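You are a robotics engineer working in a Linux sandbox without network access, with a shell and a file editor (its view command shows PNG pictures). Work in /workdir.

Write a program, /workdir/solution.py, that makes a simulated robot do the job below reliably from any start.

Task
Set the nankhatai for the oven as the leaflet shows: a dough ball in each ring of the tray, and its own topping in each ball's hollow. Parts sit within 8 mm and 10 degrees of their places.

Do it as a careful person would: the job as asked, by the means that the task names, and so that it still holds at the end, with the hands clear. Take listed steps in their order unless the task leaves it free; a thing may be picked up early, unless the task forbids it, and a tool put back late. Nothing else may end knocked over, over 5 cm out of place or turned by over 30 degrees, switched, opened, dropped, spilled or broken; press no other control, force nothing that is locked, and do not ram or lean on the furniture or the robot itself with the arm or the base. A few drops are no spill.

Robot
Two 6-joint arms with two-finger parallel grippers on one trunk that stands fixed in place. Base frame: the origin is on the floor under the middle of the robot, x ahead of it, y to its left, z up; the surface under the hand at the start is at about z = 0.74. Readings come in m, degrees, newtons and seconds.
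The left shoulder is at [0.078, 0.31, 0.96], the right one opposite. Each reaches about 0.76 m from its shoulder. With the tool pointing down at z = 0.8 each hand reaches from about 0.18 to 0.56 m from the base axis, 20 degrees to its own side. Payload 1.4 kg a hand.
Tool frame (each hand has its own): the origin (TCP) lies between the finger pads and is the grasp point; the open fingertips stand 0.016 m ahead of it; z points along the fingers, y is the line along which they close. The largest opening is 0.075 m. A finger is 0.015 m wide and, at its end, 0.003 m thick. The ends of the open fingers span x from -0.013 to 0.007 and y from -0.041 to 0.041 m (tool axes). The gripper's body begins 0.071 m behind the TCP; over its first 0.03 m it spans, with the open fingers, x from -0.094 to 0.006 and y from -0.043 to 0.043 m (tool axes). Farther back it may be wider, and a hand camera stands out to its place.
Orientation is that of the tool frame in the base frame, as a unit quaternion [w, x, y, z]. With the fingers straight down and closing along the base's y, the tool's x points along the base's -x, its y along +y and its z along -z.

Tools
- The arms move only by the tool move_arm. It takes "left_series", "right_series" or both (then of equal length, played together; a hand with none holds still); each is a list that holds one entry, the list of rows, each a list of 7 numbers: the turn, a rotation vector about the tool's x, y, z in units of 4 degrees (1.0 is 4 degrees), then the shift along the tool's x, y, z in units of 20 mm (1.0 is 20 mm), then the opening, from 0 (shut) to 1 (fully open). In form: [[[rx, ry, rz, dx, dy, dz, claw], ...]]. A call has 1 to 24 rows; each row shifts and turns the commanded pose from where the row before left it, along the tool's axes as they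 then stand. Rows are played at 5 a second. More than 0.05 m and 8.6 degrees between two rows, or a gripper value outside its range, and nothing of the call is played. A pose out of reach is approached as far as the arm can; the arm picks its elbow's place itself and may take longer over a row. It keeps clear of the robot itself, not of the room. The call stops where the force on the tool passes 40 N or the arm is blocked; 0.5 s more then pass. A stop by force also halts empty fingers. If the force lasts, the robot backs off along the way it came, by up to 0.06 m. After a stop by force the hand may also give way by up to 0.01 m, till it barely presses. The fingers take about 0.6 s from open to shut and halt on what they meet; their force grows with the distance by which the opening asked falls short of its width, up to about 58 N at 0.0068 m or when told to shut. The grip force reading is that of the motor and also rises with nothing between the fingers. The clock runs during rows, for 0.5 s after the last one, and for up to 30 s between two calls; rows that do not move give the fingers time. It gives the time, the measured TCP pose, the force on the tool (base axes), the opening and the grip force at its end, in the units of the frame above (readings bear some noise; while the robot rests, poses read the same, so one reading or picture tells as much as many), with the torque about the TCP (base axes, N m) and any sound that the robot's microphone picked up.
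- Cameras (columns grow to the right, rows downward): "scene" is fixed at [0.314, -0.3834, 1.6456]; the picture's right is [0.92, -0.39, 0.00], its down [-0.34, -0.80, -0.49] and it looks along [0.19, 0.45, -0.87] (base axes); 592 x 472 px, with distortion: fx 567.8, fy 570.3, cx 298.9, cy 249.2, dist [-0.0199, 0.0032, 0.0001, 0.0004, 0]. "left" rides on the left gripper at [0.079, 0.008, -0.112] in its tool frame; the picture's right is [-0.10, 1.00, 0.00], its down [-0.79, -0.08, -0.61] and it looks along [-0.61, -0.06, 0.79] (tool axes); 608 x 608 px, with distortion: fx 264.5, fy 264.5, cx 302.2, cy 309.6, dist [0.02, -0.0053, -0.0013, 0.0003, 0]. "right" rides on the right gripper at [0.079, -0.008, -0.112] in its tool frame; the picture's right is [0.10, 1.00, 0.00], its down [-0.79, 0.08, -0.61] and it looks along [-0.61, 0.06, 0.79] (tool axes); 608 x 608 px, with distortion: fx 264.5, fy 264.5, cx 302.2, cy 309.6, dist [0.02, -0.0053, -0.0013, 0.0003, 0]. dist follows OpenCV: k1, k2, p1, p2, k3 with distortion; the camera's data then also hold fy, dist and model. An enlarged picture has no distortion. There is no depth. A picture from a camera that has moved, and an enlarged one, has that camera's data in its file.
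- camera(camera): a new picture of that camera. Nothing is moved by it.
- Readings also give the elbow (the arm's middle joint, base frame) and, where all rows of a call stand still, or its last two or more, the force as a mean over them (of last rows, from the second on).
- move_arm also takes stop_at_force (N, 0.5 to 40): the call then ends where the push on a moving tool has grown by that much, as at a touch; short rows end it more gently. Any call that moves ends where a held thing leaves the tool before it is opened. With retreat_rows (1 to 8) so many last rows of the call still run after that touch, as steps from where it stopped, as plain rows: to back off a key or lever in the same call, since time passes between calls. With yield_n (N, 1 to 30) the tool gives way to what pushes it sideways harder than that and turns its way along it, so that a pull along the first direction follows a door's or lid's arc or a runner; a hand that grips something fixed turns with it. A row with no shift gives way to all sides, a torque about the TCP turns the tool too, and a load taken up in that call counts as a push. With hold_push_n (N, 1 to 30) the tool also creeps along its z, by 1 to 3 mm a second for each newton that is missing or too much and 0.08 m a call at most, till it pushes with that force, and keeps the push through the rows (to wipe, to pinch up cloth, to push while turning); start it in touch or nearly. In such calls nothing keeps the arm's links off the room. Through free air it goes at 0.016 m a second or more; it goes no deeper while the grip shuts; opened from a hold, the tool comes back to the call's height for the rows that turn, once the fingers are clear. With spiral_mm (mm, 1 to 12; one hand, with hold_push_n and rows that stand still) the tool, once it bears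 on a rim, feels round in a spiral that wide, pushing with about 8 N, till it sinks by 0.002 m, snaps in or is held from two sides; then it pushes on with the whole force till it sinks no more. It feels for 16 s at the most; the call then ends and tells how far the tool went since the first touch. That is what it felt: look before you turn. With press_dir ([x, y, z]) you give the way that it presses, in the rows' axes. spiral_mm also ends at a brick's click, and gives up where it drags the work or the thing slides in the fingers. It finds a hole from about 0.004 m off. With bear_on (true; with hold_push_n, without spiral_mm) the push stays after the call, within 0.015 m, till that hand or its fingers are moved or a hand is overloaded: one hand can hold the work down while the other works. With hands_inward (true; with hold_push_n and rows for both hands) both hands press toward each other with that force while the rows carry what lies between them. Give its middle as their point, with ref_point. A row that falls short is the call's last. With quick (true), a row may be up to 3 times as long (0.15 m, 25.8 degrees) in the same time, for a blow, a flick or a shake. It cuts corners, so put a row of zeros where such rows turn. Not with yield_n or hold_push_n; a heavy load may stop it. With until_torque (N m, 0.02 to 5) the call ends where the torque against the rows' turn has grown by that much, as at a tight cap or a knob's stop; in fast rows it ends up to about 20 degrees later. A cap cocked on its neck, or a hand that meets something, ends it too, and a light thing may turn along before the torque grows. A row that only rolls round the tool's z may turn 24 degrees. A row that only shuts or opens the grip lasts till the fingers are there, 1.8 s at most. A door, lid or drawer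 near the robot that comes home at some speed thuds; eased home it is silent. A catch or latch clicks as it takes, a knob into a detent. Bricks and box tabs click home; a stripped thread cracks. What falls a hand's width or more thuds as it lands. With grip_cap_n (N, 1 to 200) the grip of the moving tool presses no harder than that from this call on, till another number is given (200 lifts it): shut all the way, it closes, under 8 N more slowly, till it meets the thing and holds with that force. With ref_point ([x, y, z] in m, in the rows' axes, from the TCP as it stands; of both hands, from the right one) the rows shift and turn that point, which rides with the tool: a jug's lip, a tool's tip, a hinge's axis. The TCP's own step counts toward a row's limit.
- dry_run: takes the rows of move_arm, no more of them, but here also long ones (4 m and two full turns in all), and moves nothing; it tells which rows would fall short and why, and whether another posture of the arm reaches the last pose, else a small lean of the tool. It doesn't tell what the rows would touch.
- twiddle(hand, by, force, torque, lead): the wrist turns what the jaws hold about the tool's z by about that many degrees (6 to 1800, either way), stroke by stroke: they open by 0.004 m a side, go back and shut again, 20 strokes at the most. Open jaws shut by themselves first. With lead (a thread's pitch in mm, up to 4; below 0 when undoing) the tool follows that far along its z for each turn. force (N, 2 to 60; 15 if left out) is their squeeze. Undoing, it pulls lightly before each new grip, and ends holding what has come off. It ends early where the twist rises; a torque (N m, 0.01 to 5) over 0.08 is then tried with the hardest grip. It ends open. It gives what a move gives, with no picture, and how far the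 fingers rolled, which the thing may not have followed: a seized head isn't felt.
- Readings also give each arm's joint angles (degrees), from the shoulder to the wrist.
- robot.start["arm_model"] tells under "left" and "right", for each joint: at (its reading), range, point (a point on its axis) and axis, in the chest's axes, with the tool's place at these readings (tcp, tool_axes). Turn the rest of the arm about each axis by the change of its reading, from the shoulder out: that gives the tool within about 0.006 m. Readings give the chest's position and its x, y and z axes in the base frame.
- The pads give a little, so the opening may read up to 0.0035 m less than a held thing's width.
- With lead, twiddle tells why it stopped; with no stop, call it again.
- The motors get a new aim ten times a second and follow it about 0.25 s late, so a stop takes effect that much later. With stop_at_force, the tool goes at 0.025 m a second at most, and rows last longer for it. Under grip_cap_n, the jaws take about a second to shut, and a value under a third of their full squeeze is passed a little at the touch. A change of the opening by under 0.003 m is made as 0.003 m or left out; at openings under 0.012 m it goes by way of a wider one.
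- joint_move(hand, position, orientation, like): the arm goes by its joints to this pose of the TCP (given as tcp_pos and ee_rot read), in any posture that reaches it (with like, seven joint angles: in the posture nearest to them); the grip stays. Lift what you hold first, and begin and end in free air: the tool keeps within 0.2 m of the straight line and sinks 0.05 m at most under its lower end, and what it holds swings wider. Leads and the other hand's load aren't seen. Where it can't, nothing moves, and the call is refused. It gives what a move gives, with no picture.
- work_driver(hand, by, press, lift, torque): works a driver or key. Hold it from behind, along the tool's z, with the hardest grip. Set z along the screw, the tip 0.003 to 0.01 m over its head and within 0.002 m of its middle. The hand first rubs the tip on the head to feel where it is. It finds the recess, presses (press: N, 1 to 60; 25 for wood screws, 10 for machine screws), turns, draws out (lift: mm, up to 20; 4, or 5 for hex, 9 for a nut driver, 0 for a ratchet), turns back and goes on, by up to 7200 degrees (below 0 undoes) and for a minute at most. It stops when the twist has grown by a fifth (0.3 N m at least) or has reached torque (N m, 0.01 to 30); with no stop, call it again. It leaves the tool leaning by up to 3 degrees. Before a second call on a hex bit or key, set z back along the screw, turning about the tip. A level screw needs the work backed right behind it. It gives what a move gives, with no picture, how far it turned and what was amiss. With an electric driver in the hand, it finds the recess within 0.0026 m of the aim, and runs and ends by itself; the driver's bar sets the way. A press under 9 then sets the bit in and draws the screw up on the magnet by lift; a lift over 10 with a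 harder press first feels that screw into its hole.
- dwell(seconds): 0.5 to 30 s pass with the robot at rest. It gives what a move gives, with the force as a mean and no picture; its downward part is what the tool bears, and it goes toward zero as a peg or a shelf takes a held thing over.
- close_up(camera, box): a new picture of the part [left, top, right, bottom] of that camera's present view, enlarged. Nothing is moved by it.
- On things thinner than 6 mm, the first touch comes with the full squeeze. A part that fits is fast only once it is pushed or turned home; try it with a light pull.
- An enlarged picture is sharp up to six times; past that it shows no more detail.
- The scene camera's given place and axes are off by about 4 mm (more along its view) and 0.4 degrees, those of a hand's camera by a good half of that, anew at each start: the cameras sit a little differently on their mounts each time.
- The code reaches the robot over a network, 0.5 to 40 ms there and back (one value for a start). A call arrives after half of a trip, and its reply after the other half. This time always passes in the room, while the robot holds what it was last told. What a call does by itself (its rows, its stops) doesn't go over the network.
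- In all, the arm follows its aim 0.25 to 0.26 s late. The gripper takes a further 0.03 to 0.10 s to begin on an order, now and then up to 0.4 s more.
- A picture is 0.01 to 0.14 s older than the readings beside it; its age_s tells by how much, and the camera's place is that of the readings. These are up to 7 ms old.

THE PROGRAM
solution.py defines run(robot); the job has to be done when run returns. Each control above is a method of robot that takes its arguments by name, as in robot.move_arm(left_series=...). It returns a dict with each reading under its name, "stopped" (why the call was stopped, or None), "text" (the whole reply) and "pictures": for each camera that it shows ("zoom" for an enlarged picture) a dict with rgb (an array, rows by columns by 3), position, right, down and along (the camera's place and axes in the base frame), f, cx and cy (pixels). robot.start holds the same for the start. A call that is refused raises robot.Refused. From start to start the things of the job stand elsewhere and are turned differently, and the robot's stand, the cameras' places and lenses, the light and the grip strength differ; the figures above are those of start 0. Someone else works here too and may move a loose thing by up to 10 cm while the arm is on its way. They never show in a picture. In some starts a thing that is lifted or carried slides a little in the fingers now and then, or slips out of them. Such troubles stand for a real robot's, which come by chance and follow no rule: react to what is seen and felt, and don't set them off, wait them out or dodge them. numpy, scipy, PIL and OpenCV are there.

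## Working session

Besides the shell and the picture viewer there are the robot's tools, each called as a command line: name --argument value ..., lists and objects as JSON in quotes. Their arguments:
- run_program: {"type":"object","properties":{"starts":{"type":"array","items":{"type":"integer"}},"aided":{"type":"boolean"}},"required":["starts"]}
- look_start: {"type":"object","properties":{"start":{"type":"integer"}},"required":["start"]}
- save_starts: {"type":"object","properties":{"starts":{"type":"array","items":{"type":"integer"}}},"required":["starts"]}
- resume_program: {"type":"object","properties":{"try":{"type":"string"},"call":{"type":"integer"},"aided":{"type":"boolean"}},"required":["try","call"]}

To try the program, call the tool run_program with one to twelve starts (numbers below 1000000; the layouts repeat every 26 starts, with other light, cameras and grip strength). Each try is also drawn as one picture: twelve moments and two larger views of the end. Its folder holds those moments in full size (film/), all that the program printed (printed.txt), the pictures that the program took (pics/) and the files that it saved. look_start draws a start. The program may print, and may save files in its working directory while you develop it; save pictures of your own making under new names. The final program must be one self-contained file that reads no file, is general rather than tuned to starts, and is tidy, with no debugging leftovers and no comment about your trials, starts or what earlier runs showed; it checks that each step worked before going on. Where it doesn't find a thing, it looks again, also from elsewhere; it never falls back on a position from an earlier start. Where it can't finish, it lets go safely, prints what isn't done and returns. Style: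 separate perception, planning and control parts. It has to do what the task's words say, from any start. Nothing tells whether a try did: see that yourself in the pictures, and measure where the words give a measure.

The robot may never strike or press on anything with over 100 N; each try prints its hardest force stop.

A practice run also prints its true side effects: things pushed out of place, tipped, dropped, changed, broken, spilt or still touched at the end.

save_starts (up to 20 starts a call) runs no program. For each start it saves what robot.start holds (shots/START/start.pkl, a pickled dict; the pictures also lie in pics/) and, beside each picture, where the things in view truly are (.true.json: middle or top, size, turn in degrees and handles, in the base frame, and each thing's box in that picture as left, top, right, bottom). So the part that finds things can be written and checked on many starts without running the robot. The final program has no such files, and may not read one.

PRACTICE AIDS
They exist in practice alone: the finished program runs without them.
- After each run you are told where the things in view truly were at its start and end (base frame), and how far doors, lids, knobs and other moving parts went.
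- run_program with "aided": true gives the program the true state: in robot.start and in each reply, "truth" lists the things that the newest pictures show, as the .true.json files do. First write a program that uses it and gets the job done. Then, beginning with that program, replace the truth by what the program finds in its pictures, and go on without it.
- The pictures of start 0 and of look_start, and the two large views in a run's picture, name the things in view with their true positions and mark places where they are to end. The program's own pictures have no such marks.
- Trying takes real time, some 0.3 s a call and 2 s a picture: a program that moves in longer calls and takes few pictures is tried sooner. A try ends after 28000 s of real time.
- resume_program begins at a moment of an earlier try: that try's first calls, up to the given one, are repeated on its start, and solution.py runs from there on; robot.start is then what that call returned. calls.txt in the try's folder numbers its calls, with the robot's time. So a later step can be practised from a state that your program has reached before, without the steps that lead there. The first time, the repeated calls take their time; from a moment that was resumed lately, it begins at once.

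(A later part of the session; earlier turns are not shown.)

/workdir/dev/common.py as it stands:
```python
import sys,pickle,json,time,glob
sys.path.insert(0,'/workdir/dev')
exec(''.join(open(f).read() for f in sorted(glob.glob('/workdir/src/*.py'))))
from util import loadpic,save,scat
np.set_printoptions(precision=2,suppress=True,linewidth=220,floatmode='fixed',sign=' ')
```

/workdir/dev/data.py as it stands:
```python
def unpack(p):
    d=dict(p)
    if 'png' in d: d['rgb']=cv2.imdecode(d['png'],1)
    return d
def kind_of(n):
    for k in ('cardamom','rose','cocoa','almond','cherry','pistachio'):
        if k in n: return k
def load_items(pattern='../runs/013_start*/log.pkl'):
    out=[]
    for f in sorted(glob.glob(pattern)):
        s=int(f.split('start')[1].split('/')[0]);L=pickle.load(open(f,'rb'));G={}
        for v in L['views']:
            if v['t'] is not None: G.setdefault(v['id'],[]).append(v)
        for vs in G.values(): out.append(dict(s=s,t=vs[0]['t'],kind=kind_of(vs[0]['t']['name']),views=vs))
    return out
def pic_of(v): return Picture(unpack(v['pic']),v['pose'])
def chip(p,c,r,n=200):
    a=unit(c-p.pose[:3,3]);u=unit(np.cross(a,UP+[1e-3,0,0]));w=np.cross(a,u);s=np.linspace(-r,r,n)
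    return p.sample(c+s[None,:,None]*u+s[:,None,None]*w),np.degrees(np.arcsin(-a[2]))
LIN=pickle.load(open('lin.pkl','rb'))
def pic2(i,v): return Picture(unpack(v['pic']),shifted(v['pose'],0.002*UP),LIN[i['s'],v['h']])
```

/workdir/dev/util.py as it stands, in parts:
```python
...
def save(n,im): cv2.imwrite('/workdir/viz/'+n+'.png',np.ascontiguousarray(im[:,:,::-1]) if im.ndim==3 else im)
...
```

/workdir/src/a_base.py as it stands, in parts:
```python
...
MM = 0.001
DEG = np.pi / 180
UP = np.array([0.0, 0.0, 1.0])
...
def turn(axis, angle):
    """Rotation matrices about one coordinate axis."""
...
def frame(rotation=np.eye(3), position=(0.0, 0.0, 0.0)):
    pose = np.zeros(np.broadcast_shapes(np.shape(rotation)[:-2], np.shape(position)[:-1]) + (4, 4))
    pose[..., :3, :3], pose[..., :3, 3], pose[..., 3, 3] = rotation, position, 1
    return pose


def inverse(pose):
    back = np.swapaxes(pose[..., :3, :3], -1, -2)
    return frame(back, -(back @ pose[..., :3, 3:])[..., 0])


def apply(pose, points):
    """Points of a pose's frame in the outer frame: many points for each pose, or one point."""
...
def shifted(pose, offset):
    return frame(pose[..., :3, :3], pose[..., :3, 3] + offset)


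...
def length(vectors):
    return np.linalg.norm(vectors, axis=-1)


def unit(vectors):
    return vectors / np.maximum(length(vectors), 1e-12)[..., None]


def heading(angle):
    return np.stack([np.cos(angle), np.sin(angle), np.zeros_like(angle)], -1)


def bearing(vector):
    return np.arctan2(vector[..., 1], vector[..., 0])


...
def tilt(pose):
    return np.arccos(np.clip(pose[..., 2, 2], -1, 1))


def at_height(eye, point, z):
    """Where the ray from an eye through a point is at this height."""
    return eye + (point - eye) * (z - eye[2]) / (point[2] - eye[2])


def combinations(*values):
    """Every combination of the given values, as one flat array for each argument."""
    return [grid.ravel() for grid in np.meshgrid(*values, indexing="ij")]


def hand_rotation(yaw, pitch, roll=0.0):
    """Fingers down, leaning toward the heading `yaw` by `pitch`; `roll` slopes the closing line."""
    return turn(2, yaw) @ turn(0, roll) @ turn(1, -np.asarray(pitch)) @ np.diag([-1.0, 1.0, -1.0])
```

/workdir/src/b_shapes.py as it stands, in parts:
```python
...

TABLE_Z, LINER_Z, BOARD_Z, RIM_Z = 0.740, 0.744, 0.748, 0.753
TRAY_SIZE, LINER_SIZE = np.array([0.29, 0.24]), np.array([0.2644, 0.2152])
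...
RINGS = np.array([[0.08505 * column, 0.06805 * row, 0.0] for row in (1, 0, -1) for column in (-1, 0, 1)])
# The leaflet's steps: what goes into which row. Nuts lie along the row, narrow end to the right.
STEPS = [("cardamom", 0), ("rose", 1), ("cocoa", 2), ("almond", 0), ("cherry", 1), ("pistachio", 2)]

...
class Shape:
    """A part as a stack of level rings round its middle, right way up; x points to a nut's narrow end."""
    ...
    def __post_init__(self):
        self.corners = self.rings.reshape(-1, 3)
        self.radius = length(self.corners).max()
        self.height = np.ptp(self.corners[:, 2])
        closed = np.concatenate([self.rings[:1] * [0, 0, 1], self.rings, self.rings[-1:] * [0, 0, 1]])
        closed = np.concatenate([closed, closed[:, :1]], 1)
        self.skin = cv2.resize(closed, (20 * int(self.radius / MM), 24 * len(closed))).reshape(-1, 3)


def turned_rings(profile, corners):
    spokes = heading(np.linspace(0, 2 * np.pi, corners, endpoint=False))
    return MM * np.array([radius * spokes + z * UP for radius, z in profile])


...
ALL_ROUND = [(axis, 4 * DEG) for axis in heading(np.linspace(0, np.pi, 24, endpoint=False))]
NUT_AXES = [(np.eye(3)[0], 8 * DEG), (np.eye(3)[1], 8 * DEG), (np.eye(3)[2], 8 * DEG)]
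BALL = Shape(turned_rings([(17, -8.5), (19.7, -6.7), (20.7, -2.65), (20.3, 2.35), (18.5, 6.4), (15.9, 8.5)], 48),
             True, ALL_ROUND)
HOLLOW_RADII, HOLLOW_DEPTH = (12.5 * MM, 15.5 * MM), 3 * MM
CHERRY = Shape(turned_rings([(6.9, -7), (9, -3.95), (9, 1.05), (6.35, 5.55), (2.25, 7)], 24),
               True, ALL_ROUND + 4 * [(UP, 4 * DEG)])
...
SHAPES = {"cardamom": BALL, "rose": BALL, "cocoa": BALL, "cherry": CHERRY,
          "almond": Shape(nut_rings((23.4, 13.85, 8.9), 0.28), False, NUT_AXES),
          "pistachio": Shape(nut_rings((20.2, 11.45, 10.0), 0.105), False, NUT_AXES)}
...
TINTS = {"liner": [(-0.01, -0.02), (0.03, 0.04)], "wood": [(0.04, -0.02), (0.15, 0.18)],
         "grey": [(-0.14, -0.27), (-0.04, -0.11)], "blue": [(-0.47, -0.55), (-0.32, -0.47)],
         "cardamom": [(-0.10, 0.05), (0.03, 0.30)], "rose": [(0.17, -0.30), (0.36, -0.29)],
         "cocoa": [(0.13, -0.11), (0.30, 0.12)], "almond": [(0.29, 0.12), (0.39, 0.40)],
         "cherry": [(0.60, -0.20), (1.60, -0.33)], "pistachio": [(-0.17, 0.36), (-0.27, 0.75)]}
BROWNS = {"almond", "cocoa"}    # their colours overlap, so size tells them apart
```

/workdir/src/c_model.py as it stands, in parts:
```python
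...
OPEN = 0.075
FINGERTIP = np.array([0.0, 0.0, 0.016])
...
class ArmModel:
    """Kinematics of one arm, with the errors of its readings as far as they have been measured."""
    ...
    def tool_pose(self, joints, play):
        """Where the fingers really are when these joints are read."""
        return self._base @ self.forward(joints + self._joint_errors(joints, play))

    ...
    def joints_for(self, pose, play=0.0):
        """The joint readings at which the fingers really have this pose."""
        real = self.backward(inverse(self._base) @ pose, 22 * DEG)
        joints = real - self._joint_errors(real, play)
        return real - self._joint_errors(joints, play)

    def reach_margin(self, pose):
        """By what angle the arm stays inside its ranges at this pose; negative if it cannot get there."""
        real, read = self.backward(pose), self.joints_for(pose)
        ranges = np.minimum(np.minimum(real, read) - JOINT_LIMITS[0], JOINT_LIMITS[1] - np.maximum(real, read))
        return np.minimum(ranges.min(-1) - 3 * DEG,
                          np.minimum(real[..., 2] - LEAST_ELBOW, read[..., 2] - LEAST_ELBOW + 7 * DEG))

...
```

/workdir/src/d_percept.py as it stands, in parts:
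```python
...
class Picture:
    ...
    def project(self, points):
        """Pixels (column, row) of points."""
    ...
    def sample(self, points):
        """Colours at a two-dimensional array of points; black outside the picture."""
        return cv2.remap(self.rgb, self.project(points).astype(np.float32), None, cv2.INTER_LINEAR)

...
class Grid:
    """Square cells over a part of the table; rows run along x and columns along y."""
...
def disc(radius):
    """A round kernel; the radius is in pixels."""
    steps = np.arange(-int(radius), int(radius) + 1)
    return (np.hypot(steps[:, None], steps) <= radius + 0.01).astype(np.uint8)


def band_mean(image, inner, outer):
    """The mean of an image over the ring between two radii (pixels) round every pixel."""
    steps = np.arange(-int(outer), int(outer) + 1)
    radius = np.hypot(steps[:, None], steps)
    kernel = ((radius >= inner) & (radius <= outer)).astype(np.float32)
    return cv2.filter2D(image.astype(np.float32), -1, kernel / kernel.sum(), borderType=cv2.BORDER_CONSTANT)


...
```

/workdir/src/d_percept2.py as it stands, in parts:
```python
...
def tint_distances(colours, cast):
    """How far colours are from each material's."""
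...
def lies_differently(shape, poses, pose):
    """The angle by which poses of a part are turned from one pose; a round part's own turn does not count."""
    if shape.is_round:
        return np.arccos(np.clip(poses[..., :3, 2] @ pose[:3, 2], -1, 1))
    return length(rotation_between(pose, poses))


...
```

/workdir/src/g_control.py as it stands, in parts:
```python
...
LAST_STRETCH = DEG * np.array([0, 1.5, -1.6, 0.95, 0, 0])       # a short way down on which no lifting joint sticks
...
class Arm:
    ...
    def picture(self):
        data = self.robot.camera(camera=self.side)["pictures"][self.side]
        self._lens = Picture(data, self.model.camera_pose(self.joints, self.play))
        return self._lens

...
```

View /workdir/start0/pics/000_scene.png

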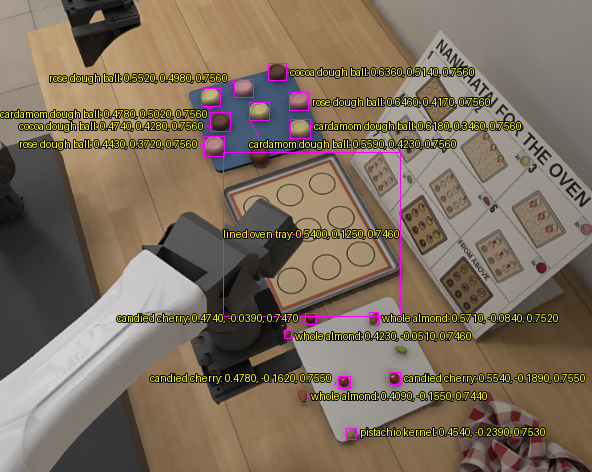

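```bash
cd /workdir/dev; export OMP_NUM_THREADS=1 OPENBLAS_NUM_THREADS=1; cp /tmp/terrain.txt terrain_old.txt; cat > t_tmp.py <<'E'
exec(open('common.py').read());exec(open('data.py').read())
for s in range(26):
    T=[]
    for f in glob.glob(f'../shots/{s}/pics/*.true.json'):
        d=json.load(open(f));d=d if isinstance(d,list) else d.get('things',d)
        for t in d:
            if not any(length(np.array(u['centre'])-t['centre'])<0.004 for u in T): T.append(t)
    print(s,len(T),[(kind_of(t['name'])[:4],t['tilt']) for t in T if kind_of(t['name']) and t['tilt']>3])
m=ArmModel('left')
for r in (0.25,0.35,0.45,0.55,0.62):
  for p in (-30,0,20,40):
    P=frame(hand_rotation(0,p*DEG),[0.06+r,0.3,0.76])
    if m.reach_margin(P)>0:
        q=m.joints_for(P);print(r,p,np.round(q/DEG),(apply(m.tool_pose(q-LAST_STRETCH,0),FINGERTIP)-apply(m.tool_pose(q,0),FINGERTIP))*1000)
print(np.__version__,cv2.__version__)
E
python t_tmp.py; cat t_steps.py | head -40; cat ../runs/013_start2/calls.txt | head -20
```

```text
0 16 [('almo', 180), ('almo', 72)]
1 16 [('almo', 72)]
2 16 [('almo', 45), ('cher', 161), ('cher', 90)]
3 16 [('coco', 26), ('pist', 180)]
4 16 [('almo', 72), ('card', 28), ('cher', 118)]
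5 16 [('card', 27), ('cher', 161)]
6 16 []
7 16 [('rose', 27), ('cher', 161), ('pist', 76)]
8 16 [('card', 23), ('cher', 90)]
9 16 [('card', 22), ('cher', 161)]
10 16 [('almo', 45), ('cher', 161), ('cher', 161)]
11 16 [('cher', 180), ('cher', 180)]
12 16 [('cher', 161)]
13 16 [('rose', 29), ('pist', 180)]
14 16 [('almo', 180), ('cher', 118)]
15 16 [('rose', 22), ('cher', 118)]
16 16 [('rose', 26), ('cher', 161)]
17 16 [('cher', 161)]
18 16 []
19 16 [('almo', 180), ('almo', 56), ('coco', 27), ('pist', 37)]
20 16 [('cher', 118)]
21 16 [('rose', 18), ('cher', 161), ('coco', 26), ('pist', 76)]
22 16 [('almo', 73), ('almo', 100), ('cher', 118)]
23 16 [('card', 23), ('almo', 180), ('pist', 52), ('coco', 25)]
24 16 [('almo', 72), ('card', 24), ('card', 23), ('cher', 180)]
25 16 [('almo', 61), ('almo', 72)]
0.25 -30 [-0.00 52.00 96.00 62.00 90.00 -0.00] [-1.65  0.00  2.66]
0.25 0 [ -0.00  26.00 129.00  25.00  90.00  -0.00] [-2.96  0.00  2.12]
0.25 20 [ -0.00  13.00 150.00  -3.00  90.00  -0.00] [-3.34  0.00  1.98]
0.25 40 [ -0.00  12.00 169.00 -41.00  90.00  -0.00] [-3.89  0.00  3.21]
0.35 0 [ -0.00  41.00 100.00  38.00  90.00  -0.00] [-1.85  0.00  3.63]
0.35 20 [ -0.00  28.00 125.00   7.00  90.00  -0.00] [-2.67  0.00  3.66]
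0.35 40 [ -0.00  23.00 146.00 -30.00  90.00  -0.00] [-3.45  0.00  4.49]
0.45 0 [-0.00 62.00 59.00 58.00 90.00 -0.00] [ 0.25  0.00  5.12]
0.45 20 [-0.00 44.00 95.00 20.00 90.00 -0.00] [-1.47  0.00  5.16]
0.45 40 [ -0.00  36.00 120.00 -17.00  90.00  -0.00] [-2.65  0.00  5.76]
0.55 20 [-0.00 67.00 50.00 42.00 90.00 -0.00] [ 0.95  0.00  6.66]
0.55 40 [-0.00 51.00 89.00 -1.00 90.00 -0.00] [-1.30  0.00  7.02]
0.62 40 [-0.00 67.00 57.00 15.00 90.00 -0.00] [ 0.40  0.00  7.91]
2.3.5 4.12.0
exec(open('t_rings.py').read().split('for s in range(26)')[0])
from fric import qread
from ak import AK
np.set_printoptions(precision=2,suppress=True,linewidth=220,floatmode='fixed',sign=' ')
st,log=pickle.load(open('calb1.pkl','rb'));k=AK('left');S=[l for l in log if 'step' in l]
for i,l in enumerate(S):
    q=qread(k,l['r'],'left');A=k.fk(l['qc']);Q=k.fk(q)
    if 3<i<14 or 24<i<34 or 43<i<54 or 66<i<80: print(i,l['step'],(q-l['qc'])/DEG,(Q[:3,3]-A[:3,3])*1000,rotation_between(A,Q)/DEG)
print(S[0]['r']['text'])
1 2.6 s move_arm
2 4.5 s move_arm
3 4.5 s camera
4 8.4 s move_arm
5 8.4 s camera
6 11.6 s move_arm
7 11.7 s camera
8 17.3 s move_arm
9 18.4 s move_arm
10 18.4 s camera
11 21.6 s move_arm
12 21.6 s camera
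13 25.0 s move_arm
14 25.0 s camera
15 30.7 s move_arm
16 33.8 s move_arm
17 33.8 s camera
18 38.5 s move_arm
19 38.5 s camera
20 43.4 s move_arm
```

```bash
cd /workdir; python - <<'E'
import re
def sub(f,a,b,n=1):
    s=open(f).read(); assert s.count(a)>=1,(f,a); open(f,'w').write(s.replace(a,b))
sub('src/b_shapes.py','''BALL = Shape(turned_rings([(17, -8.5), (19.7, -6.7), (20.7, -2.65), (20.3, 2.35), (18.5, 6.4), (15.9, 8.5)], 48),
             True, ALL_ROUND)
HOLLOW_RADII, HOLLOW_DEPTH = (12.5 * MM, 15.5 * MM), 3 * MM
''','''BALL = Shape(turned_rings([(17, -8.5), (19.7, -6.7), (20.7, -2.65), (20.3, 2.35), (18.5, 6.4), (15.9, 8.5),
                           (12.5, 5.5)], 48), True, ALL_ROUND)
HOLLOW_FLOOR = 5.5 * MM * UP
''')
sub('src/b_shapes.py','TABLE_Z, LINER_Z, BOARD_Z, RIM_Z = 0.740, 0.744, 0.748, 0.753','TABLE_Z, LINER_Z, BOARD_Z, RIM_Z, CLUTTER_Z = 0.740, 0.744, 0.748, 0.753, 0.785')
sub('src/b_shapes.py','''STEPS = [("cardamom", 0), ("rose", 1), ("cocoa", 2), ("almond", 0), ("cherry", 1), ("pistachio", 2)]''',
'''ROWS = {"cardamom": 0, "rose": 1, "cocoa": 2, "almond": 0, "cherry": 1, "pistachio": 2}''')
sub('src/b_shapes.py','''        self.skin = cv2.resize(closed, (20 * int(self.radius / MM), 24 * len(closed))).reshape(-1, 3)
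''','''        self.skin = cv2.resize(closed, (20 * int(self.radius / MM), 24 * len(closed))).reshape(-1, 3)
        self.dots = np.vstack([self.corners, self.skin[::len(self.skin) // 200 | 1]])
''')
E
cat > src/d_percept3.py <<'E'


# ---- What lies where on the table ---------------------------------------------------

TABLE = Grid((0.1, -0.55), (0.8, 0.85))
MATERIALS = list(TINTS)


def in_sight(mount, points, opening=OPEN, load=0.0):
    """Whether the hand's camera sees these points of the tool's frame, past the gripper and a load of this radius."""
    local = apply(inverse(mount), points)
    inside = (abs(local[..., :2]) < 1.08 * local[..., 2:]).all(-1)
    way = points - mount[:3, 3]
    for x, end in ((0.009, 0.02), (-0.005, 0.02), (-0.02, 0.008), (-0.038, -0.02), (-0.055, -0.05)):
        share = (x - mount[0, 3]) / np.minimum(way[..., 0], -1e-6)
        y, z = abs(mount[1, 3] + share * way[..., 1]), mount[2, 3] + share * way[..., 2]
        finger = (z < end) & (y > opening / 2 - 3 * MM) & (y < opening / 2 + 14 * MM)
        inside &= ~((share < 1) & (finger | ((z < -0.062) & (y < 0.065))))
    if load:
        inside &= length(np.cross(unit(way), 0.6 * FINGERTIP - mount[:3, 3])) > load + 8 * MM
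    return inside


class TableView:
    """What material a hand's camera sees at the places of the table that it sees well."""

    def __init__(self, picture, mount, opening, load=0.0):
        self.picture, self.eye = picture, picture.eye
        colours = cv2.GaussianBlur(picture.rgb, (0, 0), 0.7)
        self.labels = np.argmin(list(tint_distances(colours, picture.cast).values()), 0).astype(np.uint8)
        self.light = colours.sum(-1)
        self._tool, self._hand = picture.pose @ inverse(mount), (mount, opening, load)
        reach = min(1.45 * (self.eye[2] - TABLE_Z), 0.36)
        (top, bottom), (left, right) = TABLE.cells(self.eye + reach * np.array([[-1], [1]]))
        self.window = np.s_[top:bottom, left:right]
        self.grid = Grid(TABLE.place((top, left)), TABLE.place((bottom - 0.5, right - 0.5)))

    def shows(self, points):
        way, (mount, opening, load) = self.eye - points, self._hand
        return (in_sight(mount, apply(inverse(self._tool), points), opening, load)
                & (unit(way)[..., 2] > 0.57) & (length(way) < 0.45))

    def level(self, z):
        """The materials (-1 where none is seen) and the brightness of the window's cells at one height."""
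        points = self.grid.points(z)
        pixels = self.picture.project(points).astype(np.float32)
        labels, light = (cv2.remap(image, pixels, None, cv2.INTER_NEAREST) for image in (self.labels, self.light))
        return np.where(self.shows(points) & (light > 0), labels.astype(int), -1), light

    def lacks(self, kind, pose):
        """Whether the place of a part is in plain view and does not have its colour."""
        points = apply(pose, SHAPES[kind].dots * 0.8)
        pixels = self.picture.project(points)[None].astype(np.float32)
        labels = cv2.remap(self.labels, pixels, None, cv2.INTER_NEAREST)
        return self.shows(points).all() and is_material(labels, kind).mean() < 0.15


def is_material(labels, *names):
    names = set(names) | (BROWNS if BROWNS & set(names) else set())
    return np.isin(labels, [MATERIALS.index(name) for name in names])


def morph(mask, operation, radius):
    """Opens, closes, widens or narrows a mask of the table's cells by a radius."""
    def widen(cells):
        return cv2.distanceTransform((~cells).astype(np.uint8), cv2.DIST_L2, 5) <= radius / TABLE.cell

    def narrow(cells):
        return ~widen(~cells)

    for step in {"widen": [widen], "narrow": [narrow], "open": [narrow, widen], "close": [widen, narrow]}[operation]:
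        mask = step(mask)
    return mask


def inside_plate(pose, size, points):
    """How far points lie inside the outline of a level plate with rounded corners."""
    local = abs(apply(inverse(pose), points)[..., :2]) - np.asarray(size) / 2 + 10 * MM
    return 10 * MM - length(np.maximum(local, 0)) - np.minimum(local.max(-1), 0)


def spot_parts(view, tray):
    """Candidates for parts in one view, as (score, kind, a point on the ray to it)."""
    labels, _ = view.level(RIM_Z)
    points, seen = view.grid.points(RIM_Z), labels >= 0
    on_liner = view.eye + (points - view.eye) * (LINER_Z - view.eye[2]) / (RIM_Z - view.eye[2])
    border = abs(inside_plate(tray, LINER_SIZE, on_liner) - 3 * MM) < 7 * MM
    found = []
    for kind, shape in SHAPES.items():
        alike = is_material(labels, kind)
        if kind == "cherry":    # glare on its flat side looks pink
            alike |= is_material(labels, "rose") & morph(morph(alike, "open", MM), "close", 8 * MM)
        if kind == "almond":    # the liner's border has its colour
            alike &= ~border | morph(alike, "open", 5 * MM)
        hole, inner, outer = (10, 17, 28) if shape is BALL else (0, 6.5, 15) if shape is CHERRY else (0, 4.5, 17)
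        score = band_mean(alike, hole, inner) - 1.5 * band_mean(alike, outer, outer + 5)
        score = cv2.GaussianBlur(score, (0, 0), min(inner / 2, 4))
        peaks = (score > 0.5) & (score == cv2.dilate(score, np.ones(2 * [int(2 * inner) + 9], np.uint8)))
        for cell in np.argwhere(peaks & morph(seen, "narrow", shape.radius)):
            near = alike & (length(points - points[tuple(cell)]) < shape.radius + 3 * MM)
            if near.any():
                found.append((float(score[tuple(cell)]), kind, points[near].mean(0)))
    return found


def map_table(views, tray):
    """The boards, as (pose, size), and a mask of the cells that something else stands on."""
    votes = {name: np.zeros(TABLE.shape, np.float32) for name in ("seen", "white", "blue", "pale", "red")}
    for view in views:
        (low, low_light), (high, high_light) = view.level(TABLE_Z), view.level(BOARD_Z)
        bright = np.minimum(2 * low_light, high_light) > 0.75 * np.median(low_light[is_material(low, "wood", "liner")])
        weight = ((low >= 0) & (high >= 0)) / length(view.grid.points(TABLE_Z) - view.eye) ** 4
        for name, mask in (("seen", True), ("white", is_material(low, "grey") & is_material(high, "grey") & bright),
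                           ("blue", is_material(low, "blue") & is_material(high, "blue")),
                           ("pale", is_material(low, "grey")), ("red", is_material(low, "rose", "cherry", "cocoa"))):
            votes[name][view.window] += weight * mask
    points = TABLE.points(TABLE_Z)
    free = inside_plate(tray, TRAY_SIZE, points) < -2 * MM
    boards = []
    for colour in ("white", "blue"):
        mask = morph((votes[colour] > 0.5 * votes["seen"]) & free, "open", 2 * MM)
        solid = np.zeros(TABLE.shape, np.uint8)
        cv2.drawContours(solid, cv2.findContours(mask.astype(np.uint8), cv2.RETR_EXTERNAL, cv2.CHAIN_APPROX_NONE)[0], -1, 1, -1)
        count, labels, stats, _ = cv2.connectedComponentsWithStats(morph(solid > 0, "open", 25 * MM).astype(np.uint8))
        near = [n for n in range(1, count) if points[labels == n][:, 0].mean() < tray[0, 3] + 0.1]
        if near:
            cells = np.argwhere(labels == max(near, key=lambda n: stats[n, cv2.CC_STAT_AREA]))
            centre, size, angle = cv2.minAreaRect(cells.astype(np.float32))
            boards.append((frame(turn(2, angle * DEG), [*TABLE.place(centre), BOARD_Z]), TABLE.cell * np.array(size) + MM))
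            free &= inside_plate(*boards[-1], points) < -3 * MM
    other = morph((votes["pale"] + votes["red"] > 0.6 * votes["seen"]) & free, "close", 2 * MM)
    heaps, clutter = morph(other, "open", 8 * MM), morph(other, "open", 26 * MM)
    for _ in range(6):
        clutter = morph(clutter, "widen", 5 * MM) & heaps
    return boards, morph(clutter, "widen", 4 * MM) & free
E
cat > src/e_world.py <<'E'


# ---- What is known of the table -----------------------------------------------------

class Terrain:
    """How high things stand over each place of the table."""

    def __init__(self, heights):
        self.heights = np.full(TABLE.shape, heights, np.float32)
        self._widened = {}

    def add(self, points):
        """Raises the terrain to a dense cloud of points."""
        np.maximum.at(self.heights, TABLE.cells(points), points[..., 2].astype(np.float32))
        self._widened = {}

    def height(self, points, margin=0.0):
        """The greatest height within `margin` of each point."""
        if margin not in self._widened:
            self._widened[margin] = cv2.dilate(self.heights, disc(margin / TABLE.cell))
        return self._widened[margin][TABLE.cells(points)]

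    def clearance(self, poses, points, margin=0.0):
        """How far each pose may sink before one of its points comes within `margin` of something."""
        placed = apply(poses, points)
        return (placed[..., 2] - self.height(placed, margin)).min(-1)

    def is_visible(self, target, eyes):
        """Whether nothing stands between a target and each of the eyes."""
        rays = target + unit(eyes - target)[..., None, :] * np.arange(0.012, 0.1, 0.003)[:, None]
        return (rays[..., 2] - self.height(rays, 6 * MM) > 3 * MM).all(-1)

    def meet(self, eye, point, above):
        """Where the ray from an eye through a point comes down to this height over the terrain."""
        ray = at_height(eye, point, np.arange(CLUTTER_Z, TABLE_Z, -0.5 * MM)[:, None])
        return ray[np.argmax(ray[:, 2] - self.height(ray) <= above)]


@dataclass(eq=False)
class Part:
    kind: str
    pose: np.ndarray
    score: float = 1.0      # how clearly it showed
    exact: bool = False     # measured from close by; else only its place is known, to some millimetres
    tries: int = 0          # how often it has been set in a place, or could not be taken

    @property
    def shape(self):
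        return SHAPES[self.kind]

    @property
    def centre(self):
        return self.pose[:3, 3]

    def surface(self):
        if self.exact:
            return apply(self.pose, self.shape.skin)
        return self.centre + BALL.skin * (np.array([self.shape.radius] * 2 + [0.6 * self.shape.height]) + 2 * MM) / BALL.skin.max(0)


class World:
    """The tray, the boards and the parts, as last seen."""

    def __init__(self, tray):
        self.parts = []
        self.arrange(tray, [], np.zeros(TABLE.shape, bool))

    def arrange(self, tray, boards, clutter):
        self.tray, self.boards, self.clutter = tray, boards, clutter
        points, heights = TABLE.points(TABLE_Z), np.where(clutter, CLUTTER_Z, TABLE_Z)
        for pose, size, z in [(*board, BOARD_Z) for board in boards] + [(tray, TRAY_SIZE, RIM_Z), (tray, LINER_SIZE, LINER_Z)]:
            heights[inside_plate(pose, size, points) > 0] = z
        self.ground = Terrain(heights)

    def terrain(self, without=None):
        return self._terrain(part for part in self.parts if part is not without)

    def support(self, shape):
        """What a part of this shape may rest on."""
        return self.ground if shape is BALL else self._terrain(part for part in self.parts if part.shape is BALL)

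    def _terrain(self, parts):
        terrain = Terrain(self.ground.heights)
        for part in parts:
            terrain.add(part.surface())
        return terrain

    def observe(self, *views):
        """Forgets the parts that are gone from their places and takes in those that are new."""
        for view in views:
            self.parts = [part for part in self.parts if not (
                view.lacks(part.kind, part.pose) and self.terrain(part).is_visible(part.centre, view.eye))]
        seen = [(*candidate, view.eye) for view in views for candidate in spot_parts(view, self.tray)]
        for score, kind, point, eye in sorted(seen, key=lambda each: (SHAPES[each[1]] is not BALL, -each[0])):
            if not self.clutter[TABLE.cells(point)] and not any(self._explains(part, kind, eye, point) for part in self.parts):
                centre = self.support(SHAPES[kind]).meet(eye, point, SHAPES[kind].height / 2)
                self.parts.append(Part(kind, frame(position=centre), score))

    @staticmethod
    def _explains(part, kind, eye, point):
        """Whether what looked like a part of this kind along a ray is only this part, or its edge."""
        off = length(np.cross(part.centre - eye, unit(point - eye)))
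        if part.shape is BALL and SHAPES[kind] is not BALL:
            alike = {part.kind, kind} == BROWNS
            return off < BALL.radius + 2 * MM and (alike or off > 11 * MM)
        return off < part.shape.radius + 2 * MM and (part.shape is BALL or SHAPES[kind] is not BALL)

    def rested(self, shape, pose, eye):
        """A measured pose, moved along the ray from an eye until it rests on its support; level if it lies flat."""
        support, ray = self.support(shape), unit(pose[:3, 3] - eye)
        level = frame(turn(2, bearing(pose[:3, 0])), pose[:3, 3])
        for choice in [level, pose] if tilt(pose) < 12 * DEG else [pose]:
            gap = support.clearance(choice, shape.dots)
            if abs(gap) < (1.5 if choice is level else 2.5) * MM:
                return shifted(choice, gap * ray / max(-ray[2], 0.5) * [1, 1, 0] - gap * UP)
        return pose

    def ball_in(self, ring):
        """The measured ball that lies in a ring of the tray, or None."""
        centre = apply(self.tray, RINGS[ring])
        return next((part for part in self.parts
                     if part.shape is BALL and part.exact and length((part.centre - centre)[:2]) < 12 * MM), None)

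    def places(self, kind):
        """The poses in which the parts of a kind are to end, by ring; toppings have none until their balls are there."""
        shape, places = SHAPES[kind], {}
        for ring in 3 * ROWS[kind] + np.arange(3):
            ball = self.ball_in(ring)
            if shape is BALL or (ball and ROWS[ball.kind] == ROWS[kind]):
                floor = apply(self.tray, RINGS[ring]) if shape is BALL else apply(ball.pose, HOLLOW_FLOOR)
                places[ring] = frame(self.tray[:3, :3], floor + shape.height / 2 * UP)
        return places

    def ring_of(self, part):
        """The ring in which a part sits as it should, or None. One that was set again may be nearer to the limits."""
        slack = min(0.5 + 0.2 * max(part.tries - 1, 0), 0.9)
        for ring, place in self.places(part.kind).items():
            if (part.exact and length(part.centre - place[:3, 3]) < slack * MOST_SHIFT
                    and lies_differently(part.shape, part.pose, place) < slack * MOST_TURN):
                return ring
        return None

    def open_places(self, kind):
        taken = {self.ring_of(part) for part in self.parts if part.kind == kind}
        return {ring: place for ring, place in self.places(kind).items() if ring not in taken}

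    def free_spots(self, without):
        """Points on the table or a board, in easy reach, round which there is room to set a part down."""
        spots = np.column_stack(combinations(np.arange(0.28, 0.53, 0.03), np.arange(-0.33, 0.55, 0.03), [0.0]))
        spots[:, 2] = self.ground.height(spots)
        around = spots[:, None] + np.vstack([radius * heading(np.arange(20) * np.pi / 10) for radius in (0, 0.018, 0.034)])
        return spots[(self.terrain(without).height(around, 12 * MM).max(1) < spots[:, 2] + MM)
                     & (self.ground.height(around).min(1) > spots[:, 2] - MM)
                     & (inside_plate(self.tray, TRAY_SIZE, spots) < 0) & (spots[:, 2] < RIM_Z)]
E
python - <<'E'
def sub(f,a,b,n=1):
    s=open(f).read(); assert s.count(a)>=1,(f,a); open(f,'w').write(s.replace(a,b))
sub('/workdir/src/b_shapes.py','''"cherry": 1, "pistachio": 2}
''','''"cherry": 1, "pistachio": 2}
MOST_SHIFT, MOST_TURN = 8 * MM, 10 * DEG
''')
E
cd dev; cat > t_over.py <<'E'
exec(open('common.py').read());exec(open('data.py').read())
ims=[]
for f in sorted(glob.glob('../runs/013_start*/log.pkl')):
    s=int(f.split('start')[1].split('/')[0]);L=pickle.load(open(f,'rb'));tray=shifted(L['tray'],(LINER_Z-L['tray'][2,3])*UP);V=[];T=[];t0=time.time()
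    for o in L['over']:
        V.append(TableView(pic2(dict(s=s),o),L['cal'][o['h']]['mount'],OPEN))
        for t in o['truth']:
            if 'tray' not in t['name'] and not any(length(np.array(u['centre'])-t['centre'])<0.004 for u in T): T.append(t)
    t1=time.time();boards,other=map_table(V,tray);t2=time.time();W=World(tray);W.arrange(tray,boards,other);W.observe(*V)
    im=np.zeros(TABLE.shape+(3,),np.float32);w=np.zeros(TABLE.shape)+1e-9
    for v in V:
        P=v.grid.points(BOARD_Z);k=v.shows(P)/length(P-v.eye)**8;im[v.window]+=v.picture.sample(P)*k[...,None];w[v.window]+=k
    im=(im/w[...,None]).astype(np.uint8).copy();P=TABLE.points(TABLE_Z)
    for b in boards+[(tray,TRAY_SIZE)]: im[abs(inside_plate(*b,P))<0.0006]=(0,255,255)
    im[other&~morph(other,'narrow',2*MM)]=(255,0,255);hit={};false=[]
    for p in W.parts:
        c=TABLE.cells(p.centre);cv2.circle(im,(int(c[1]),int(c[0])),24 if p.shape is BALL else 13,(255,255,255),1)
        m=[(length(p.centre-t['centre']),n) for n,t in enumerate(T) if kind_of(t['name'])==p.kind];d,n=min(m,default=(1,0))
        if d<0.012: hit.setdefault(n,[]).append((p.score,d))
        else: false.append(f'{p.kind[:4]}{p.centre[:2]}{p.score:.2f}')
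    for q in W.free_spots(None): c=TABLE.cells(q);cv2.circle(im,(int(c[1]),int(c[0])),3,(0,255,0),-1)
    print(s,'t %.1f %.1f %.1f'%(t1-t0,t2-t1,time.time()-t2),len(T),len(W.parts),'missed',[(t['name'],t['centre']) for n,t in enumerate(T) if n not in hit],'minscore %.2f maxerr %.1f'%(min(max(h)[0] for h in hit.values()),1000*max(d for h in hit.values() for _,d in h)));print('   extra',false)
    ims.append(cv2.resize(im[150:,:][::-1,::-1],None,fx=0.66,fy=0.66,interpolation=cv2.INTER_AREA))
save('a',np.vstack([np.hstack(ims[k:k+2]) for k in range(0,8,2)]))
E
export OMP_NUM_THREADS=1 OPENBLAS_NUM_THREADS=1; python t_over.py
```

```text
11 t 0.7 3.2 8.0 15 18 missed [('cocoa dough ball', [0.633, 0.556, 0.756])] minscore 0.81 maxerr 3.9
   extra ['coco[ 0.52  0.41]0.91', 'pist[ 0.46 -0.19]0.91', 'pist[ 0.56 -0.06]0.89', 'almo[ 0.63  0.56]0.56']
17 t 0.6 2.8 8.0 15 17 missed [('cocoa dough ball', [0.631, 0.482, 0.756])] minscore 0.76 maxerr 10.6
   extra ['coco[ 0.53  0.33]0.92', 'pist[ 0.61 -0.16]0.93', 'pist[ 0.51 -0.13]0.91']
19 t 0.6 3.1 8.1 15 21 missed [('cocoa dough ball', [0.648, 0.432, 0.756]), ('cocoa dough ball', [0.416, 0.369, 0.755])] minscore 0.79 maxerr 6.6
   extra ['coco[ 0.50  0.26]0.90', 'pist[ 0.61 -0.10]0.95', 'pist[ 0.57 -0.32]0.92', 'almo[ 0.62 -0.34]0.71', 'almo[ 0.64  0.20]0.71', 'almo[ 0.41  0.36]0.58', 'almo[ 0.65  0.42]0.52', 'almo[ 0.65  0.44]0.51']
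2 t 0.5 3.0 7.7 15 18 missed [('cardamom dough ball', [0.636, 0.237, 0.756])] minscore 0.77 maxerr 6.7
   extra ['coco[ 0.53  0.27]0.91', 'pist[ 0.54 -0.34]0.89', 'pist[ 0.57 -0.29]0.87', 'almo[ 0.54  0.17]0.74']
21 t 0.6 2.9 8.0 18 18 missed [] minscore 0.70 maxerr 7.3
   extra []
23 t 0.6 2.7 7.3 15 22 missed [] minscore 0.79 maxerr 6.7
   extra ['coco[ 0.54  0.46]0.92', 'pist[ 0.61 -0.06]0.94', 'pist[ 0.45 -0.08]0.91', 'almo[ 0.65  0.36]0.78', 'almo[ 0.67 -0.21]0.78', 'cher[ 0.65 -0.18]0.69', 'almo[ 0.75  0.26]0.53']
24 t 0.4 2.0 7.8 15 30 missed [('cocoa dough ball', [0.65, 0.539, 0.756])] minscore 0.76 maxerr 8.4
   extra ['coco[ 0.52  0.41]0.90', 'pist[ 0.50 -0.20]0.96', 'pist[ 0.40 -0.08]0.92', 'cher[ 0.65 -0.24]0.86', 'almo[ 0.66 -0.23]0.85', 'cher[ 0.61 -0.29]0.85', 'cher[ 0.68 -0.24]0.84', 'cher[ 0.62 -0.26]0.81', 'almo[ 0.61 -0.27]0.77', 'cher[ 0.69 -0.22]0.73', 'almo[ 0.63 -0.25]0.72', 'almo[ 0.41  0.03]0.71', 'almo[ 0.59 -0.32]0.66', 'almo[ 0.62 -0.31]0.65', 'cher[ 0.64 -0.30]0.64', 'almo[ 0.60 -0.30]0.52']
7 t 0.5 2.6 8.6 15 32 missed [] minscore 0.78 maxerr 7.1
   extra ['coco[ 0.52  0.26]0.91', 'pist[ 0.47 -0.10]0.95', 'pist[ 0.51 -0.22]0.89', 'cher[ 0.64 -0.34]0.84', 'cher[ 0.69 -0.33]0.82', 'almo[ 0.61 -0.37]0.81', 'almo[ 0.67 -0.33]0.78', 'cher[ 0.62 -0.36]0.78', 'almo[ 0.42  0.19]0.77', 'cher[ 0.60 -0.42]0.74', 'cher[ 0.64 -0.40]0.72', 'almo[ 0.61  0.19]0.69', 'almo[ 0.59 -0.42]0.67', 'almo[ 0.60 -0.40]0.59', 'cher[ 0.61 -0.39]0.57', 'almo[ 0.63 -0.35]0.57', 'almo[ 0.62 -0.44]0.54']
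```

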